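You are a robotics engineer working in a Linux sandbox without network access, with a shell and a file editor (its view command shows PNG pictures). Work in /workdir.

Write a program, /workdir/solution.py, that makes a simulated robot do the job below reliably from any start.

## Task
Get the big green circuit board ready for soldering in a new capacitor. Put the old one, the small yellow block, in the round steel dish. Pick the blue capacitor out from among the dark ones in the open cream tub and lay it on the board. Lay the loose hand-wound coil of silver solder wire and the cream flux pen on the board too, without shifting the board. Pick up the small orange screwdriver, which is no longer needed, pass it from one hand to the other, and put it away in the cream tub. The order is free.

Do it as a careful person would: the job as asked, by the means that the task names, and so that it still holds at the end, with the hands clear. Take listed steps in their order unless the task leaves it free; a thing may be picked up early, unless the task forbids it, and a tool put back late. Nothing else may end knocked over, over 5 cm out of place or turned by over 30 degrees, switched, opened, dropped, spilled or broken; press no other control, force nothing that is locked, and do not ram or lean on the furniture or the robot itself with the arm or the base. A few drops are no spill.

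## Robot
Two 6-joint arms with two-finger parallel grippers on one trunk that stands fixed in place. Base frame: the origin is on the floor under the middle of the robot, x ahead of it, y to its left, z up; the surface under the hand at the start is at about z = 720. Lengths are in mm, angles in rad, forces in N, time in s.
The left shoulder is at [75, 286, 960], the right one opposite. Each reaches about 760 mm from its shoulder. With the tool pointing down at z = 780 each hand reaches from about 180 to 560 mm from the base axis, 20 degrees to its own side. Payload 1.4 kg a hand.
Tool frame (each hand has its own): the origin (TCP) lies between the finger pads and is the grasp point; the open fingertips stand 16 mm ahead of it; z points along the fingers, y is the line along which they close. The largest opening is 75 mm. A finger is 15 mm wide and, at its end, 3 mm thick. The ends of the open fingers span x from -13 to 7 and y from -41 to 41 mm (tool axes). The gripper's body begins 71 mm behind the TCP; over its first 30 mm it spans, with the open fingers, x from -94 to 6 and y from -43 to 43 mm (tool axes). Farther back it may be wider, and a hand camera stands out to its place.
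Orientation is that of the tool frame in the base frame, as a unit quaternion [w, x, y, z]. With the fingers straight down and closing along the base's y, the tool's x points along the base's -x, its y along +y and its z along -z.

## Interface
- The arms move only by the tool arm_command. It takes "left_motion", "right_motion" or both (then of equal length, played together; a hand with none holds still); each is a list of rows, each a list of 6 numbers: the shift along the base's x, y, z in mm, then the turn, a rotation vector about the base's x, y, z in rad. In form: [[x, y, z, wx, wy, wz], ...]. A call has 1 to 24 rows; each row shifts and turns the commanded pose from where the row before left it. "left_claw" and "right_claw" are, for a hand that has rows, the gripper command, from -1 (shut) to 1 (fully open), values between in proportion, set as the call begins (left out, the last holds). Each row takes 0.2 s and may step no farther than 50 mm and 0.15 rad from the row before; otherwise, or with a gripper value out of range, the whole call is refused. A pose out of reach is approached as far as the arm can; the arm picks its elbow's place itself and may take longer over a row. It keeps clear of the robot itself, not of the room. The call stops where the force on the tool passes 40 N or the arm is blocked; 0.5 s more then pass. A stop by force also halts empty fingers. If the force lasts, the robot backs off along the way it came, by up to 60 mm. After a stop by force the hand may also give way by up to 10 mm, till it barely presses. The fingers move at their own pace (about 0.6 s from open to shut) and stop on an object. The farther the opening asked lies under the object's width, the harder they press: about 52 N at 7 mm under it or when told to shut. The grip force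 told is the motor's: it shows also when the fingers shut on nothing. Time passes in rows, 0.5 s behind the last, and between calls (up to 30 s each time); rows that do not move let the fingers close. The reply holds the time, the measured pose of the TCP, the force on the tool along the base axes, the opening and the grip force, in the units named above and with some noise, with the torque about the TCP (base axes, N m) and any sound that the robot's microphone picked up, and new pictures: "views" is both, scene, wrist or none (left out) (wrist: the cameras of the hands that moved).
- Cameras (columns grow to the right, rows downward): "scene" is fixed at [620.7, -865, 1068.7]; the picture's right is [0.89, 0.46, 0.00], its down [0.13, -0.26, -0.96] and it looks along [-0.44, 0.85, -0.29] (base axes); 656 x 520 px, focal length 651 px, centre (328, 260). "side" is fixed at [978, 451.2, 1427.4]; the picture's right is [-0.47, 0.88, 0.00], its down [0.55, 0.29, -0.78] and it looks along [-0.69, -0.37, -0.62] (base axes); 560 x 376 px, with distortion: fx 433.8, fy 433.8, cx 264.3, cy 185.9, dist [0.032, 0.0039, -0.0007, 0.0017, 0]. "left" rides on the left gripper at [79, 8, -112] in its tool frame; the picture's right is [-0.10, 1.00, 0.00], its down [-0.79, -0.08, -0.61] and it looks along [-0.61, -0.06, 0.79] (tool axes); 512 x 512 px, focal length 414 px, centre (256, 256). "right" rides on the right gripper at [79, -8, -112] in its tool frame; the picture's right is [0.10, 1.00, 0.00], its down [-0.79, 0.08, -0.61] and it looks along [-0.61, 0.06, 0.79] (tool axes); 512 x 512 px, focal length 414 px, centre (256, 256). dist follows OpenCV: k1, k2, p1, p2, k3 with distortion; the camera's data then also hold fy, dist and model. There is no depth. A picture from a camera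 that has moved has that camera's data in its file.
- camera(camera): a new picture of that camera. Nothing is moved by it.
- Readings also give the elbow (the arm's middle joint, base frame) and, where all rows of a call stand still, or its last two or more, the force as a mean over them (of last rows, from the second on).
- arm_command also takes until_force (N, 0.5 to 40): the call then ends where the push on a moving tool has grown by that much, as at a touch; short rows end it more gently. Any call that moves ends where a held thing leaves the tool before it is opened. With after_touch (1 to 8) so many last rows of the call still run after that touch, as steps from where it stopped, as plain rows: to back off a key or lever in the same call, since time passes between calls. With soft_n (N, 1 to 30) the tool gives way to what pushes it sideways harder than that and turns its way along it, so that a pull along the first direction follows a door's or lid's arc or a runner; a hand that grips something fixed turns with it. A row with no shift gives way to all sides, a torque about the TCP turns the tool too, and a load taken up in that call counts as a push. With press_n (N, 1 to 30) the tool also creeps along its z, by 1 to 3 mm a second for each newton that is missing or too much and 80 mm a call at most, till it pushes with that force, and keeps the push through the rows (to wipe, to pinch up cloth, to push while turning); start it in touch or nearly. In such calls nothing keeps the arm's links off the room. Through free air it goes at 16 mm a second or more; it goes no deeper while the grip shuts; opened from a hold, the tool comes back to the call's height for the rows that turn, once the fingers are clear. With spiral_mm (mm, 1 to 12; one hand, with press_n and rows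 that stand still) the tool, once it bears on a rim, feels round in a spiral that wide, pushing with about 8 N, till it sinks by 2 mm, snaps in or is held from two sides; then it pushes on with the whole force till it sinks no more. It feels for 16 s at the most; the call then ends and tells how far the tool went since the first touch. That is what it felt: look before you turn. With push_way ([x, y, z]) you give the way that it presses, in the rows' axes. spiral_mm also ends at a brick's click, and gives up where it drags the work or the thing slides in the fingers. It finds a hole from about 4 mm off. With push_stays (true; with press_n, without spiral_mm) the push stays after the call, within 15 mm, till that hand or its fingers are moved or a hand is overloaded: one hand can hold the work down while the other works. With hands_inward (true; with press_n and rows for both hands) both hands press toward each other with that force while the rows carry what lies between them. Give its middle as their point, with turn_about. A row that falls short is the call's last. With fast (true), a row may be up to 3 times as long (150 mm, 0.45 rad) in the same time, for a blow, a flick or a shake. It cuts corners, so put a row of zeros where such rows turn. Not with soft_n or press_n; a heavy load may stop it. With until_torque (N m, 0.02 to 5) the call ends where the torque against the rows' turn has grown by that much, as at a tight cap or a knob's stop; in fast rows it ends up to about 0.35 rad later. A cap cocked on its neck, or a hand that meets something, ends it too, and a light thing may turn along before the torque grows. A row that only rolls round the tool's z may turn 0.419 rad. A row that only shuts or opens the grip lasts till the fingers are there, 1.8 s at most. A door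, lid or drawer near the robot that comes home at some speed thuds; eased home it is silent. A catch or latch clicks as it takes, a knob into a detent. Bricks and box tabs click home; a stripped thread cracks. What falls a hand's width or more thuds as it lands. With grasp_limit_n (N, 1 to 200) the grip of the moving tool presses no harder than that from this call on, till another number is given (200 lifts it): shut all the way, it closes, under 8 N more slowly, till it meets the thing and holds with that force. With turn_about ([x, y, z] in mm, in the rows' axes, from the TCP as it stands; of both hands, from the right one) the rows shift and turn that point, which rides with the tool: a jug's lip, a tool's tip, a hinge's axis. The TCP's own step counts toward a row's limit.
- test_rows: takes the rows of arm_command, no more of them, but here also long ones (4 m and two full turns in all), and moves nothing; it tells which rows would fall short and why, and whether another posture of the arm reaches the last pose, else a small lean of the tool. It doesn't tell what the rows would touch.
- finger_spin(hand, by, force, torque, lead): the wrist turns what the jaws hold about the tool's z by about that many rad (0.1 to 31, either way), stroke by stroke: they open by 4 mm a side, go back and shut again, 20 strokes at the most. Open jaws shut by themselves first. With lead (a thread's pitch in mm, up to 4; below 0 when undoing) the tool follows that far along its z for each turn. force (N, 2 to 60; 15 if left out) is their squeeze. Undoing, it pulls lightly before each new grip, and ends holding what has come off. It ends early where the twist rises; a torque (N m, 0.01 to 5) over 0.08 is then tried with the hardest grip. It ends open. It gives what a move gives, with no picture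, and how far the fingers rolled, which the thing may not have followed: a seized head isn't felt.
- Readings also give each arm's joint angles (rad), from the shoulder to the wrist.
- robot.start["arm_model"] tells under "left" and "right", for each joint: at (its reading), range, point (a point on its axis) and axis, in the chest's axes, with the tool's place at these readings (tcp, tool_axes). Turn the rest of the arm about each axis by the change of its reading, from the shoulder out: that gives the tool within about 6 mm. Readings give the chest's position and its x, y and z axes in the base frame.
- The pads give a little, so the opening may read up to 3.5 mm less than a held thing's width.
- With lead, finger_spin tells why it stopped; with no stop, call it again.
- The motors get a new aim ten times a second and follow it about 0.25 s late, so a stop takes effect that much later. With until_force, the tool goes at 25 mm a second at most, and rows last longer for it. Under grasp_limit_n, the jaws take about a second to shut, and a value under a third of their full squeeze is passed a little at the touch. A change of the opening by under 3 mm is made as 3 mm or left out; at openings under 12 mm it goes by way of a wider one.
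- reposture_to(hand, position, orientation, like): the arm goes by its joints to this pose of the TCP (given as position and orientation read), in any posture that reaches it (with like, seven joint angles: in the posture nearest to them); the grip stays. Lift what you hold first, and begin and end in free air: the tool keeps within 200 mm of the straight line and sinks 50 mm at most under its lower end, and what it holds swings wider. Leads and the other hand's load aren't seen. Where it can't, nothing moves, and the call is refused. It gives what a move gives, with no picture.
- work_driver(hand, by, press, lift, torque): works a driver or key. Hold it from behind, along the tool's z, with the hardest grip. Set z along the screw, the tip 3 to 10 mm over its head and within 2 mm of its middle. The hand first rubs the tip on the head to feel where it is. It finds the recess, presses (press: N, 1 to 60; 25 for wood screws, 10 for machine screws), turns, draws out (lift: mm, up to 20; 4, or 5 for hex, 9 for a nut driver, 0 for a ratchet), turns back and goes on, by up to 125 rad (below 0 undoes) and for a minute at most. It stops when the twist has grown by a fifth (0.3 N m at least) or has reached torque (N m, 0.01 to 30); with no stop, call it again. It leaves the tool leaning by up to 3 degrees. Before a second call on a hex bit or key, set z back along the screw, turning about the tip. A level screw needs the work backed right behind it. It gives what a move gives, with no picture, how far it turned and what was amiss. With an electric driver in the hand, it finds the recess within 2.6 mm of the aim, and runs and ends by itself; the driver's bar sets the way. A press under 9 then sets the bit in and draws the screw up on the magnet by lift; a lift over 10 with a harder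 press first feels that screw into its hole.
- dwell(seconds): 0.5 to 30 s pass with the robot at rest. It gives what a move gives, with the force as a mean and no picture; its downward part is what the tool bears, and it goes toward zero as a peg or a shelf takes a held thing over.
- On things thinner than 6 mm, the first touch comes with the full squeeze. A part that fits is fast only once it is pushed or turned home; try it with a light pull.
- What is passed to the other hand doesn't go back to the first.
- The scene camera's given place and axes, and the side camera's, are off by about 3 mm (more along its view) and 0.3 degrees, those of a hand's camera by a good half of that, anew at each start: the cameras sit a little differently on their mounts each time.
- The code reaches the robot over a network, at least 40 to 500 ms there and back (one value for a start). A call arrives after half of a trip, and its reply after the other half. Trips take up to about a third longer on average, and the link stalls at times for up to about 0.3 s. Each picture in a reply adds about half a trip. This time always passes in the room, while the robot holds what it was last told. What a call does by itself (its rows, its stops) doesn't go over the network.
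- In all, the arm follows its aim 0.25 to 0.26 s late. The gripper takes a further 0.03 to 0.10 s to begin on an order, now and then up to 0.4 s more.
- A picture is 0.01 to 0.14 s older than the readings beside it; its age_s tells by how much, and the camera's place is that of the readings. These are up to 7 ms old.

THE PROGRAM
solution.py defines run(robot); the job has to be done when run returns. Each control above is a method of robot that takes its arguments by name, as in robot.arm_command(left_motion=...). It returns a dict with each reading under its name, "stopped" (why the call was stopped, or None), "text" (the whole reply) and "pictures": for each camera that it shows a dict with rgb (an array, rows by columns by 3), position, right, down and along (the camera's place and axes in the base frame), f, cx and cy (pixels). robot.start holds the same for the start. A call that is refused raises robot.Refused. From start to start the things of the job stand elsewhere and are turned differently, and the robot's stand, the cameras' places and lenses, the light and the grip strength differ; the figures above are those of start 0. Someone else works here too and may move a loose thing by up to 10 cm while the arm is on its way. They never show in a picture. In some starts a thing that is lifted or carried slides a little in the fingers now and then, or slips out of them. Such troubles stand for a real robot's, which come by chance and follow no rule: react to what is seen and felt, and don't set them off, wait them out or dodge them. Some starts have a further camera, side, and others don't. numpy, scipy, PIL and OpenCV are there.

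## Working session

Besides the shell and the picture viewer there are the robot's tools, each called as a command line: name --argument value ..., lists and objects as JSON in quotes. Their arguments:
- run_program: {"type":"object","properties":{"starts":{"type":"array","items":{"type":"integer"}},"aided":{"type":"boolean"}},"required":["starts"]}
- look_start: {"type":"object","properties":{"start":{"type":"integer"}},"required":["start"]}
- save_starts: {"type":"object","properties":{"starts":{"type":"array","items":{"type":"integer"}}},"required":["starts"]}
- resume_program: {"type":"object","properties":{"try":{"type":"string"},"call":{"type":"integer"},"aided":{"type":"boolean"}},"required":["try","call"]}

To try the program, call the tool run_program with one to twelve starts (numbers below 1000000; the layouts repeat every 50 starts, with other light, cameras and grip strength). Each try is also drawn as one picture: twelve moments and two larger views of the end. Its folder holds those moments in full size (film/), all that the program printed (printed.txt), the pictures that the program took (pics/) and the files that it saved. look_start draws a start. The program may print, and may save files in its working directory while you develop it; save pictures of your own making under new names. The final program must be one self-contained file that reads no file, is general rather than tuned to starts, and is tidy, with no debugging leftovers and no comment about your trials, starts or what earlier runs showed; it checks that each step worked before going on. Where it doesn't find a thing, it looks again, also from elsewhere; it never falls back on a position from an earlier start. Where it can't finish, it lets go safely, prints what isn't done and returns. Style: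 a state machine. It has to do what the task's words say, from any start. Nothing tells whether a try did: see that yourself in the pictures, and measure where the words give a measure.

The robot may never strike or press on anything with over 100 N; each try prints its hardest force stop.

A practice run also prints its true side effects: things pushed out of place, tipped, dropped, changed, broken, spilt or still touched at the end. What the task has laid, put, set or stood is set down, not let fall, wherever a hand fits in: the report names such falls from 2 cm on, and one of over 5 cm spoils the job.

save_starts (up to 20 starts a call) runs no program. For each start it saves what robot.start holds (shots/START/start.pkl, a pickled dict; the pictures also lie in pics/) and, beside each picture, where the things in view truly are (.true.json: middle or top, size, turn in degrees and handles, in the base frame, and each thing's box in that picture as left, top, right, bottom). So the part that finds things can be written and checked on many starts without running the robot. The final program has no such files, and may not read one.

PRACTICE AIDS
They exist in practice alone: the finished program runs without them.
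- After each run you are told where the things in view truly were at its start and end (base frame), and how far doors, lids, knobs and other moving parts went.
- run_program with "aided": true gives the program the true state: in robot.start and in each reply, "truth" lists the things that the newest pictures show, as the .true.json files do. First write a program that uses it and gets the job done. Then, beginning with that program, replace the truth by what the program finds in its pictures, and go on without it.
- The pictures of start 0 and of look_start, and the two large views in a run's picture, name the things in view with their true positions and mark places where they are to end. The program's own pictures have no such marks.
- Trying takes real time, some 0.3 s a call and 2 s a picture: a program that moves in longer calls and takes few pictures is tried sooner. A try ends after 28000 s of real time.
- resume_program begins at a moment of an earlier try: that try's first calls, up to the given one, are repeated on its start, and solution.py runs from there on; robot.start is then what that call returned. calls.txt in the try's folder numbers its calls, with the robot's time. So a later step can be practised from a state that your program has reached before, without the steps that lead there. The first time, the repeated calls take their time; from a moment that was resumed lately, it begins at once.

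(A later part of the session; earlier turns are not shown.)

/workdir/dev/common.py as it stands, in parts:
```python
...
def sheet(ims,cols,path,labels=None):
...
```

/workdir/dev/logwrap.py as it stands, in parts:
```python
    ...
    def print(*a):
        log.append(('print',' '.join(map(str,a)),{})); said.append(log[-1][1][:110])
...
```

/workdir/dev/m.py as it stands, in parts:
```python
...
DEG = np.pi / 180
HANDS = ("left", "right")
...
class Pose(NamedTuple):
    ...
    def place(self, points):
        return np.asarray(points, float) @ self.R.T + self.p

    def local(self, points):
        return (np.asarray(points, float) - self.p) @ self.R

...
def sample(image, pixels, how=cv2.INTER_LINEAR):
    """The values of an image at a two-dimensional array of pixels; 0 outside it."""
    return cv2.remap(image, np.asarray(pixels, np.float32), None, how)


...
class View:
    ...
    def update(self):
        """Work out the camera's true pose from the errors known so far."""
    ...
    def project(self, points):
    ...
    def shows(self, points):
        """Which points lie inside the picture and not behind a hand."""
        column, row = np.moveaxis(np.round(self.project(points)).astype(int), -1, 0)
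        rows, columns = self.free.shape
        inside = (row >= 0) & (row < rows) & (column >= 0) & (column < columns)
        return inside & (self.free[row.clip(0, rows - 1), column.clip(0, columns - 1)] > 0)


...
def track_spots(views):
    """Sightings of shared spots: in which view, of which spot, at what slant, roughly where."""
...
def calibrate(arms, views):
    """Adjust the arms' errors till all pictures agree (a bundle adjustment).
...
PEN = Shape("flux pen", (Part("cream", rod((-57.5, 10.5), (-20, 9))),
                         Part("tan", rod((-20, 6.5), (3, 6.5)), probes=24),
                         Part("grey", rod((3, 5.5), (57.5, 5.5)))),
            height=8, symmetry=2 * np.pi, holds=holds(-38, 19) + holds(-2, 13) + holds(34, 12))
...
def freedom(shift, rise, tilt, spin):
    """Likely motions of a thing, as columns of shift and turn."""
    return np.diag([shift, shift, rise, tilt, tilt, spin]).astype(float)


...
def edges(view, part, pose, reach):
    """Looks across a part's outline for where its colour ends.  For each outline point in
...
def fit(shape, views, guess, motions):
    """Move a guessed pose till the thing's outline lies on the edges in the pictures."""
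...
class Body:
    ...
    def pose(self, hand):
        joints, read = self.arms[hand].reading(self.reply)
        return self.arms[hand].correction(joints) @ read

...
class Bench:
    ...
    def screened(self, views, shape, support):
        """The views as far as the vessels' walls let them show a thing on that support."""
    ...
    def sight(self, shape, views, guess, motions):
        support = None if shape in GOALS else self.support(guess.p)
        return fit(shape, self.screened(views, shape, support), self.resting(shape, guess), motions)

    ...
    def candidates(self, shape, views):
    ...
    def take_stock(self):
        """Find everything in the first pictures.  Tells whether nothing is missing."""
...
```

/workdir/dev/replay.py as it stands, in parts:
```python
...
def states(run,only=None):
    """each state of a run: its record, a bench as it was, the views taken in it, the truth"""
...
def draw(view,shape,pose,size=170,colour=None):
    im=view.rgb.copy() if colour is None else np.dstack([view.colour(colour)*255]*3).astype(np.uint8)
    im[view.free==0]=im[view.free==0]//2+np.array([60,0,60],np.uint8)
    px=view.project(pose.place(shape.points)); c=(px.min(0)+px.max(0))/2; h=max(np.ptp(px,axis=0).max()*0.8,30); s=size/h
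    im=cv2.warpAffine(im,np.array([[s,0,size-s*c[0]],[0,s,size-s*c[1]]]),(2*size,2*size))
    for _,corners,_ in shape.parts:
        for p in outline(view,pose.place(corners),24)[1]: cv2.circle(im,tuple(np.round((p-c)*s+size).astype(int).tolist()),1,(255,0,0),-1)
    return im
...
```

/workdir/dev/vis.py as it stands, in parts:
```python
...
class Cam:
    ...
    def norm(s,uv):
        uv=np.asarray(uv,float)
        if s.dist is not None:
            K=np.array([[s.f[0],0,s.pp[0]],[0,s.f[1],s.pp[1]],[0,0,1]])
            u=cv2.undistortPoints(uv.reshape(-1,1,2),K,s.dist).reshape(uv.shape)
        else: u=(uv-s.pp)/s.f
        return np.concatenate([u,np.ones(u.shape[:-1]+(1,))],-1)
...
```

View /workdir/dev/a.png

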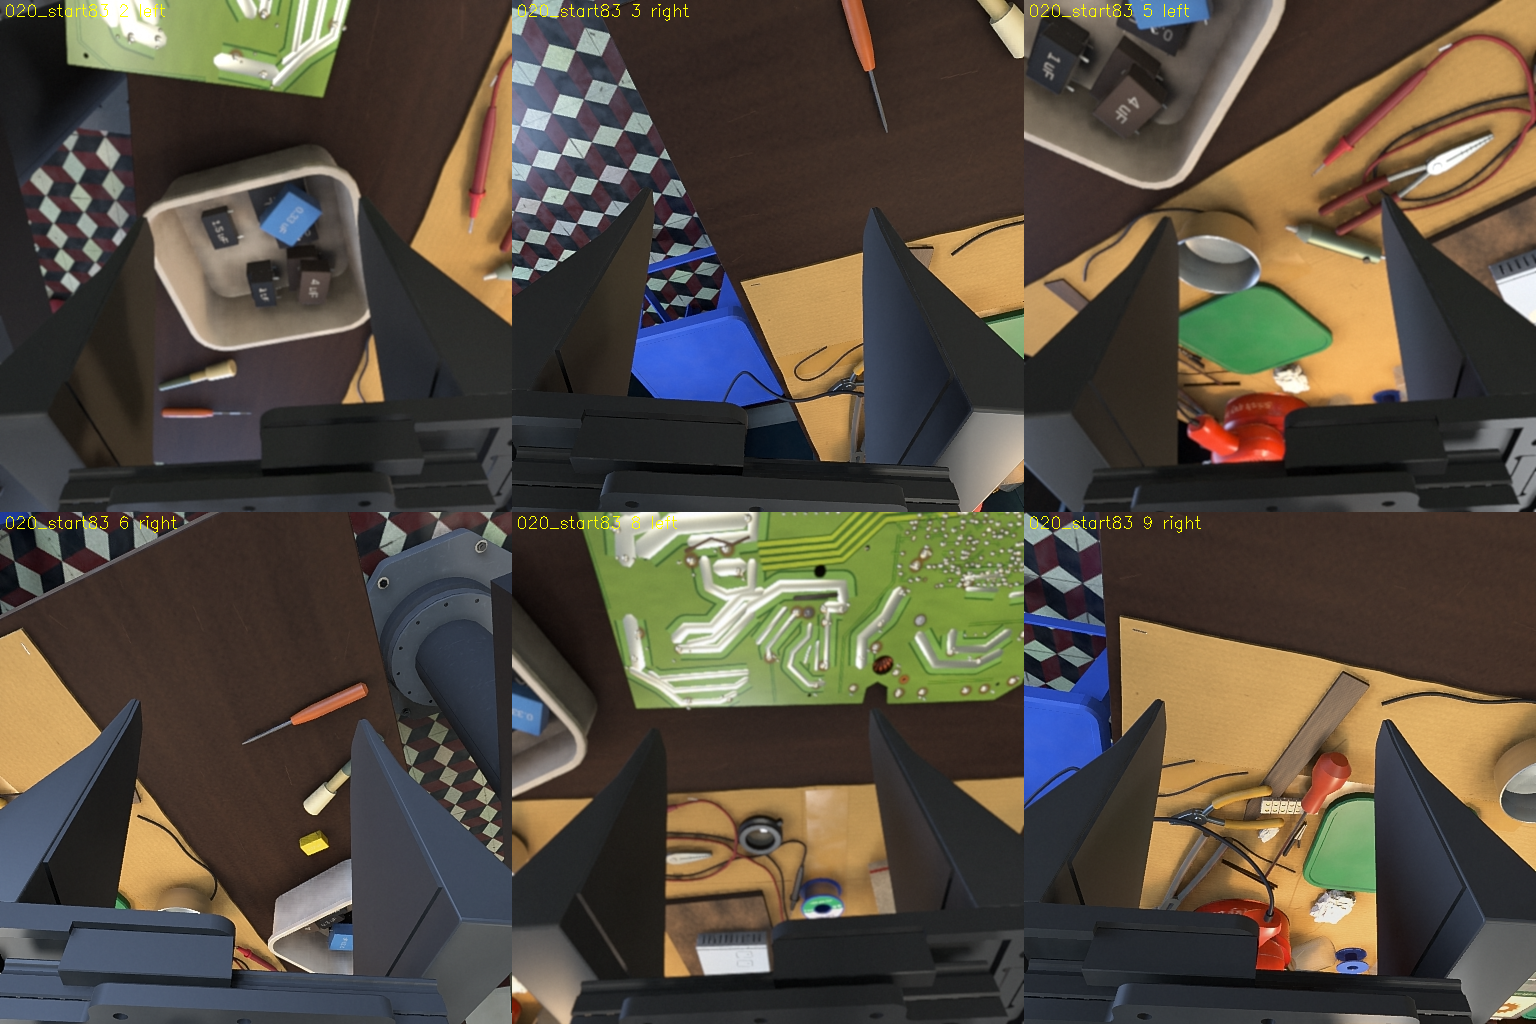

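```bash
cd /workdir/dev; (python t_sv.py '019*' > o1.txt & python t_sv.py '020*' > o2.txt; wait); cat o1.txt o2.txt
```

```text
 55 1099 622 yel  2 a82 69/0 |blu  2 a87 67/0 |coi  7 a75 39/8 |flu  1 a61 40/0 |scr  2 a88 61/25|ste  2 a89 64/0 |tub  1 a86 42/0 |cir  5 a80 52/0 
 56 1317 463 yel  1 a91 77/0 |blu  1 a90 69/0 |coi  5 a90 54/12|flu  1 a82 65/0 |scr  2 a93 63/32|ste  1 a93 76/0 |tub  1 a87 55/0 |cir  5 a87 55/0 
 57 1242 657 yel  2 a90 75/0 |blu  2 a87 72/0 |coi  5 a91 58/7 |flu  1 a78 48/0 |scr  3 a94 58/34|ste  0 a87 68/0 |tub  1 a90 53/0 |cir  3 a75 50/4 
 59 1423 641 yel  1 a92 79/0 |blu  2 a94 78/0 |coi  3 a89 54/6 |flu  1 a70 43/0 |scr  1 a87 64/24|ste  1 a80 61/0 |tub  1 a87 48/0 |cir  7 a75 51/4 
 62 1500 667 yel  1 a89 79/0 |blu  1 a84 63/13|coi  1 a88 54/16|flu  1 a77 59/0 |scr  2 a83 47/28|ste  2 a86 69/0 |tub  1 a87 55/0 |cir  1 a74 48/0 
 63 1313 397 yel  2 a96 88/0 |blu  2 a83 66/0 |coi  4 a87 54/8 |flu  3 a75 52/0 |scr  2 a95 67/26|ste  1 a96 84/18|tub  2 a86 45/0 |cir  8 a81 53/0 
 68 1553 422 yel  2 a95 74/0 |blu  3 a82 69/0 |coi  3 a79 43/9 |flu  2 a66 38/9 |scr  2 a81 50/23|ste  2 a76 60/0 |tub  1 a87 46/0 |cir  4 a80 48/0 
 69 1656 615 yel  1 a94 84/0 |blu  1 a90 72/0 |coi  2 a88 53/0 |flu  1 a83 62/0 |scr  1 a95 75/29|ste  1 a81 62/0 |tub  1 a86 51/0 |cir  5 a77 52/0 
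 70 990 616 yel  2 a93 81/7 |blu  1 a83 67/0 |coi  3 a92 61/5 |flu  1 a80 56/0 |scr  1 a70 38/16|ste  2 a87 68/0 |tub  1 a87 47/0 |cir  9 a74 47/11
 71 1528 775 yel  1 a89 78/0 |blu  1 a85 65/0 |coi  4 a87 54/7 |flu  1 a79 66/10|scr  3 a98 74/35|ste  2 a94 74/5 |tub  1 a89 57/0 |cir  5 a75 50/0 
 72 1923 483 yel  1 a90 72/0 |blu  1 a88 72/0 |coi  1 a88 50/7 |flu  1 a79 63/0 |scr  2 a91 54/21|ste  2 a89 58/0 |tub  0 a84 43/0 |cir  2 a74 47/0 
 73 1093 406 yel  0 a97 86/0 |blu  3 a87 74/0 |coi  1 a81 51/0 |flu  1 a64 40/0 |scr  1 a86 68/24|ste  1 a82 55/0 |tub  1 a90 57/0 |cir  8 a88 56/16
 57 1256 676 yel  1 a91 76/0 |blu  2 a87 72/0 |coi  4 a91 58/7 |flu  1 a78 46/0 |scr  3 a94 56/33|ste  0 a87 68/0 |tub  0 a90 53/0 |cir  2 a75 50/5 
 74 1484 725 yel  1 a95 80/0 |blu  2 a81 62/0 |coi  5 a81 44/5 |flu  1 a63 36/0 |scr  1 a96 73/28|ste  2 a88 65/0 |tub  1 a80 45/0 |cir  2 a79 51/0 
 75 1724 559 yel  1 a96 83/0 |blu  2 a87 65/0 |coi  3 a83 47/8 |flu  2 a78 62/0 |scr  1 a92 74/28|ste  1 a91 70/0 |tub  1 a88 52/0 |cir  2 a75 48/0 
 76 1319 482 yel  4 a93 82/0 |blu  2 a87 71/0 |coi  3 a83 52/7 |flu  2 a72 55/0 |scr  1 a91 74/31|ste  1 a93 77/0 |tub  2 a83 45/0 |cir  4 a77 51/0 
 77 1696 441 yel  2 a96 83/0 |blu  2 a86 66/0 |coi  3 a87 57/9 |flu  1 a78 64/10|scr  2 a91 54/30|ste  2 a92 74/0 |tub  2 a89 52/0 |cir  3 a82 56/0 
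 78 1366 322 yel  1 a96 79/0 |blu  2 a89 73/0 |coi  2 a91 49/8 |flu  2 a70 54/0 |scr  3 a86 64/24|ste  1 a88 70/0 |tub  0 a88 49/0 |cir  5 a82 55/0 
 79 1363 686 yel  2 a91 76/0 |blu  2 a86 68/0 |coi  2 a89 59/11|flu  2 a76 57/0 |scr  2 a89 61/26|ste  1 a88 74/0 |tub  1 a84 53/0 |cir  2 a73 48/0 
 80 1593 572 yel  0 a98 89/0 |blu  1 a92 79/0 |coi  3 a85 53/8 |flu  1 a69 43/0 |scr  2 a89 54/25|ste  1 a86 71/0 |tub  0 a90 50/0 |cir  6 a75 48/3 
 81 1491 644 yel  1 a94 85/0 |blu  0 a80 60/0 |coi  3 a87 56/8 |flu  1 a55 36/0 |scr  0 a92 48/30|ste  1 a91 74/0 |tub  1 a80 39/0 |cir  5 a72 49/0 
 82 1534 526 yel  2 a89 79/5 |blu  2 a80 60/0 |coi  5 a91 57/8 |flu  1 a76 59/0 |scr  2 a90 58/29|ste  0 a92 76/9 |tub  1 a92 53/0 |cir  2 a71 44/0 
 83 1202 321 yel  0 a93 78/0 |blu  1 a91 73/0 |coi  1 a92 59/11|flu -1 a39 25/0 |scr  1 a77 36/20|ste  2 a91 66/0 |tub  1 a88 50/0 |cir  6 a79 51/6 
 84 1420 554 yel  2 a99 86/0 |blu  1 a91 72/0 |coi  1 a85 53/10|flu  1 a79 53/0 |scr  1 a92 63/30|ste  1 a79 64/0 |tub  0 a90 52/0 |cir  6 a80 53/3 
```

```bash
cd /workdir/dev; cat > t_pen.py <<'E'
from replay import *
ims=[];lab=[]
for run in sum((runs(p) for p in sys.argv[1:]),[]):
    S=states(run,('survey','aim')); first=next(s for s in S if s.name=='choose'); P=first.bench.poses[PEN]; out=run[9:]
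    for cam in HANDS:
        out+=' |'+cam[0]
        for xs in((-52,-25),(-16,0),(8,52)):
            pts=P.place([[x,0,0] for x in np.linspace(*xs,8)]); c=[]
            for v in S[0].views:
                if v.name==cam: c+=list(sample(v.rgb,v.project(pts)[None])[0][v.shows(pts)])
            if c:
                h=cv2.cvtColor(np.float32(np.median(c,axis=0))[None,None]/255,cv2.COLOR_RGB2HSV)[0,0]; out+='  %3d %2d %2d'%(h[0],h[1]*100,h[2]*100)
    a=[s for s in S if s.name=='aim' and s.thing is PEN and s.views][-1]; s=a.bench.sight(PEN,a.views,a.bench.poses[PEN],freedom(6,1,0,.15))
    print(out,' hover %.2f'%s.agreement)
    if run[9:] in('83','81','55'):
        V=sorted(S[0].views,key=lambda v:-v.shows(P.place(PEN.points)).mean()/np.linalg.norm(v.pose.p-P.p))[:4]+a.views
        for v in V: ims.append(draw(v,PEN,P,150)); lab.append(run[9:]+v.name)
sheet(ims,5,'a.png',lab)
E
python t_pen.py '019*' '020*'
```

```text
55 |l   37 24 40   42 21 49 |r   46 25 72   43 34 61  106 12 40  hover 0.56
56 |l   45 17 95   43  5 99 |r   58 13 92   46 33 88   83 12 57  hover 0.90
57 |l |r   59  6 99   45 27 98  153 11 61  hover 0.83
59 |l |r   55 22 86   45 33 77   98 14 54  hover 0.58
62 |l |r   44 25 77   45 37 69   90 12 49  hover 0.82
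63 |l |r   41 31 80   39 41 73   92 12 40  hover 0.82
68 |l |r   63 13 92   49 31 87   93 13 62  hover 0.65
69 |l   41 26 81   41 11 89   41 18 82 |r   46 22 91   43 32 85   98  9 55  hover 0.90
70 |l   72 18 40 |r   51 21 74   46 34 68   86 14 44  hover 0.77
71 |l   37 20 48 |r   50 16 85   44 31 78  102  9 50  hover 0.71
72 |l   63 21 29 |r   39 19 87   40 32 78   88  7 48  hover 0.64
73 |l |r   76 11 78   53 23 65  167 16 40  hover 0.63
57 |l |r   59  6 99   46 27 97  149 11 63  hover 0.86
74 |l |r   55 23 100   43 37 93  103 11 59  hover 0.60
75 |l   51 26 99   47 27 99   43 32 85 |r   46 24 100   41 37 92   79 15 56  hover 0.88
76 |l   33 21 55 |r   47 19 98   44 31 87   80 14 59  hover 0.49
77 |l   39 33 75   35 12 74   37 23 57 |r   45 21 94   44 33 86  100 10 56  hover 0.71
78 |l   41 32 71   42 39 67  120  5 44 |r   58 20 100   43 37 99   70 15 60  hover 0.82
79 |l |r   51 15 89   46 31 80  113 10 48  hover 0.88
80 |l |r   59 14 91   45 33 81  106 11 52  hover 0.77
81 |l   39 42 54   37 25 55   38 25 56 |r   49 22 84   46 33 73   78 16 56  hover 0.57
82 |l   50 14 51   34 28 49 |r   45 24 92   41 38 86   70 16 54  hover 0.86
83 |l   43 34 66   41 39 62  120  9 44 |r   48 23 92   44 34 80   97 12 49  hover 0.84
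84 |l   40 32 78   35 27 59 |r   56 18 100   44 35 94   91 13 60  hover 0.78
```

View /workdir/dev/a.png

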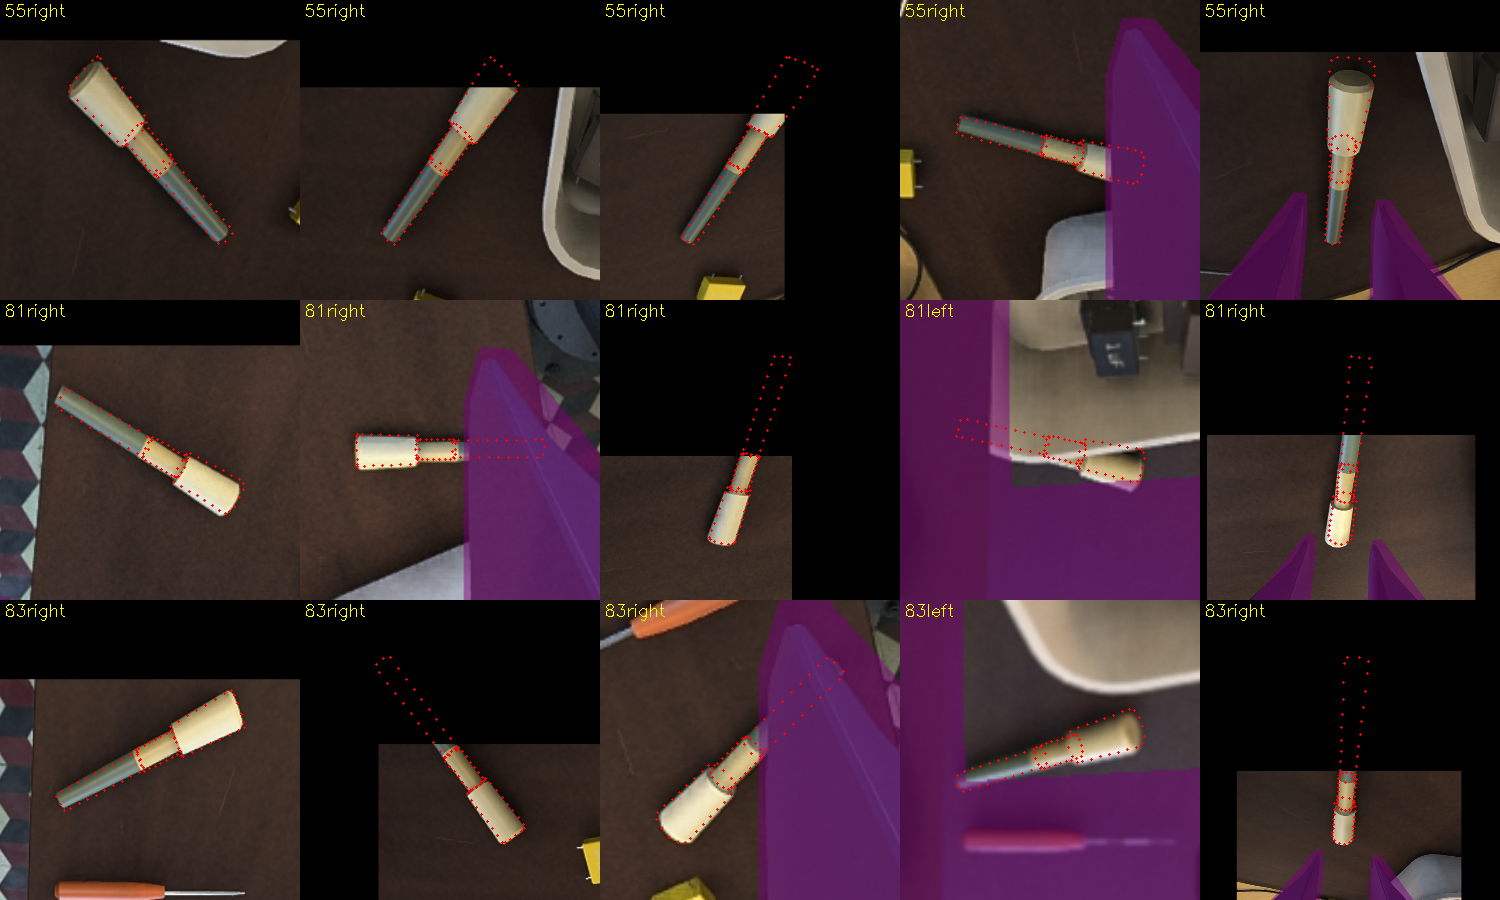

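```bash
cd /workdir/dev; cat > t_x.py <<'E'
from replay import *
for run in ['020_start83','020_start81','019_start55']:
    S=states(run,('survey',)); first=next(s for s in S if s.name=='choose'); B=first.bench; P=B.poses[PEN]; V=S[0].views
    for g,sc in list(B.candidates(PEN,V))[:2]:
        s=B.sight(PEN,V,g,freedom(20,4,0,.5)); s2=B.sight(PEN,V,s.pose,freedom(20,4,0,.5)); print('%.2f'%sc,P.local(g.p),'%.0f'%((g.yaw-P.yaw)/DEG),P.local(s.pose.p),'%.0f'%((s.pose.yaw-P.yaw)/DEG),'%.2f %.2f -> %.2f'%(*s[1:],s2.agreement))
    for v in B.screened(V,PEN,None):
        if v.shows(P.place(PEN.points)).any():
            o=''
            for part in PEN.parts:
                pts,_,off,scale=edges(v,part,P,4); o+=' %d/%d'%((np.abs(off)<=np.maximum(2*scale,1.5)).sum(),len(off))
            print('  ',v.name,o,end='')
    print()
E
python t_x.py
```

```text
0.76 [ 1.1 -0.5  0. ] -3 [ 0.5 -0.4 -0.1] -0 0.68 3.17 -> 0.69
0.40 [-53.3  -2.1   0. ] 181 [-54.1  -0.8   0.3] 175 0.24 1.39 -> 0.25
   scene  22/48 9/24 26/48   right  26/48 17/23 2/9   side  33/48 10/24 36/48   left  13/48 4/24 9/26   right  18/28 9/12 0/0   right  35/48 15/19 5/7   right  43/48 18/24 38/48
0.65 [-1.4  0.1  0.1] 2 [ 0.3  0.4 -0.4] -0 0.53 2.25 -> 0.54
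0.37 [-55.2  -2.1   0.1] -181 [-54.8  -3.7   0.4] -171 0.24 1.24 -> 0.25
   scene  15/48 8/24 20/48   right  24/48 5/11 0/0   side  24/48 11/24 28/46   left  7/19 1/2 0/0   right  22/48 8/18 0/0   right  25/48 10/24 3/10   right  24/48 8/24 39/48
0.66 [0.6 0.5 0.1] -6 [ 0.  -0.6 -0.6] -0 0.64 2.79 -> 0.64
0.36 [-52.6  -1.9   0.1] 190 [-52.7   2.4  -3.9] 181 0.28 0.71 -> 0.27
   scene  9/40 4/24 10/48   right  16/30 9/24 42/48   side  18/36 10/24 19/48   right  8/15 9/24 35/48   right  9/22 10/24 39/48   right  0/0 0/0 0/0   right  26/48 12/24 36/48
```

```bash
cd /workdir/dev; cat > t_x.py <<'E'
from replay import *
import m
run='020_start83'
S=states(run,('survey',)); first=next(s for s in S if s.name=='choose'); P0=first.bench.poses[PEN]; V=S[0].views; b=S[0].body
for h in HANDS: print(h,b.arms[h].errors[:9]/DEG,b.arms[h].errors[9:15]); b.arms[h].errors=np.zeros(18)
for v in V: v.play=np.zeros(6); v.update()
print(calibrate(list(b.arms.values()),V))
for h in HANDS: print(h,b.arms[h].errors[:9]/DEG,b.arms[h].errors[9:15])
vo=track_spots(V)[0]
for k,v in enumerate(V):
    if v.name!='left': print(v.name,(vo==k).sum(),np.round(v.play/DEG*100 if v.arm else v.play))
B=Bench(); B.first_views=V; B.take_stock(); print(B.level)
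for g,sc in list(B.candidates(PEN,V))[:1]:
    s=B.sight(PEN,V,g,freedom(20,4,0,.5)); P=s.pose; print(sc,g.p,P.p,P0.p,s[1:])
for v in B.screened(V,PEN,None):
        if v.shows(P.place(PEN.points)).any():
            o=''
            for part in PEN.parts:
                pts,_,off,scale=edges(v,part,P,4); o+=' %d/%d'%((np.abs(off)<=np.maximum(2*scale,1.5)).sum(),len(off))
            print('  ',v.name,o,fit(PEN,[v],P,freedom(6,0,0,0)).pose.p-P.p)
E
python t_x.py
```

```text
left [-0.3 -0.  -0.   1.2 -0.9  1.6  0.4  0.1  0.1] [-0.3  2.9  1.2  1.5  1.   0. ]
right [ 0.1 -0.4 -0.3  0.8 -0.4  2.7  0.5 -0.   0.1] [-2.4 -2.1 -2.7 -1.8  1.8  0.6]
[np.int64(1207), np.int64(302)]
left [-0.2  0.  -0.   1.2 -0.8  1.6  0.2  0.1  0.1] [ 2.2  2.   0.2  2.2  1.1 -0.3]
right [-0.   0.2  0.4 -0.1 -0.7  2.5 -0.   0.2 -0. ] [-1.1 -1.4  0.1 -1.7  0.2 -0.2]
scene 97 [ 0. -1. -1. -0.  0. -0.]
right 73 [ -1.  -9. -12.  -8.  -1.   1.]
side 164 [-0.  1. -0.  0.  0.  0.]
right 28 [  6.  -9. -16. -12. -13.   3.]
right 28 [-0.  3. -0. -4.  3. -3.]
right 20 [ 3. -5. -5. -3.  2. -4.]
right 17 [-4.  8. 20. 21.  0.  4.]
right 13 [-7. -1. -7. -8. -5.  8.]
right 131 [-6. 11. 11.  5. 20. -7.]
right 51 [ 8.  3.  9. 10. -6. -2.]
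720.0683302121813
0.60424143 [ 282.  -256.   728.1] [ 282.7 -254.9  727.2] [ 285.2 -255.8  728.9] (np.float64(0.33851386158313224), np.float64(1.8))
   scene  17/48 10/24 22/48 [3.1 0.2 0. ]
   right  10/48 2/19 2/2 [ 4.5 -1.6  0. ]
   side  31/48 10/24 11/48 [ 1.4 -3.1  0. ]
   left  22/48 8/24 3/30 [2.4 0.9 0. ]
   right  17/23 1/7 0/0 [2.2 0.8 0. ]
   right  12/48 10/15 0/0 [3.6 4.  0. ]
   right  2/48 0/24 26/48 [-5.4  0.6  0. ]
```

```bash
cd /workdir; ls; wc -l src/*.py; cat dev/mk.sh; awk 'length>100' src/*.py | head
```

```text
dev
pics
runs
shots
solution.py
src
start0
  386 src/10_core.py
  140 src/20_calib.py
  235 src/25_see.py
  129 src/30_body.py
  230 src/35_bench.py
  303 src/40_plan.py
  382 src/50_job.py
 1805 total
cd /workdir; cat src/*.py > dev/m.py; cat src/*.py dev/logwrap.py ${1:+dev/$1.py} > solution.py
```

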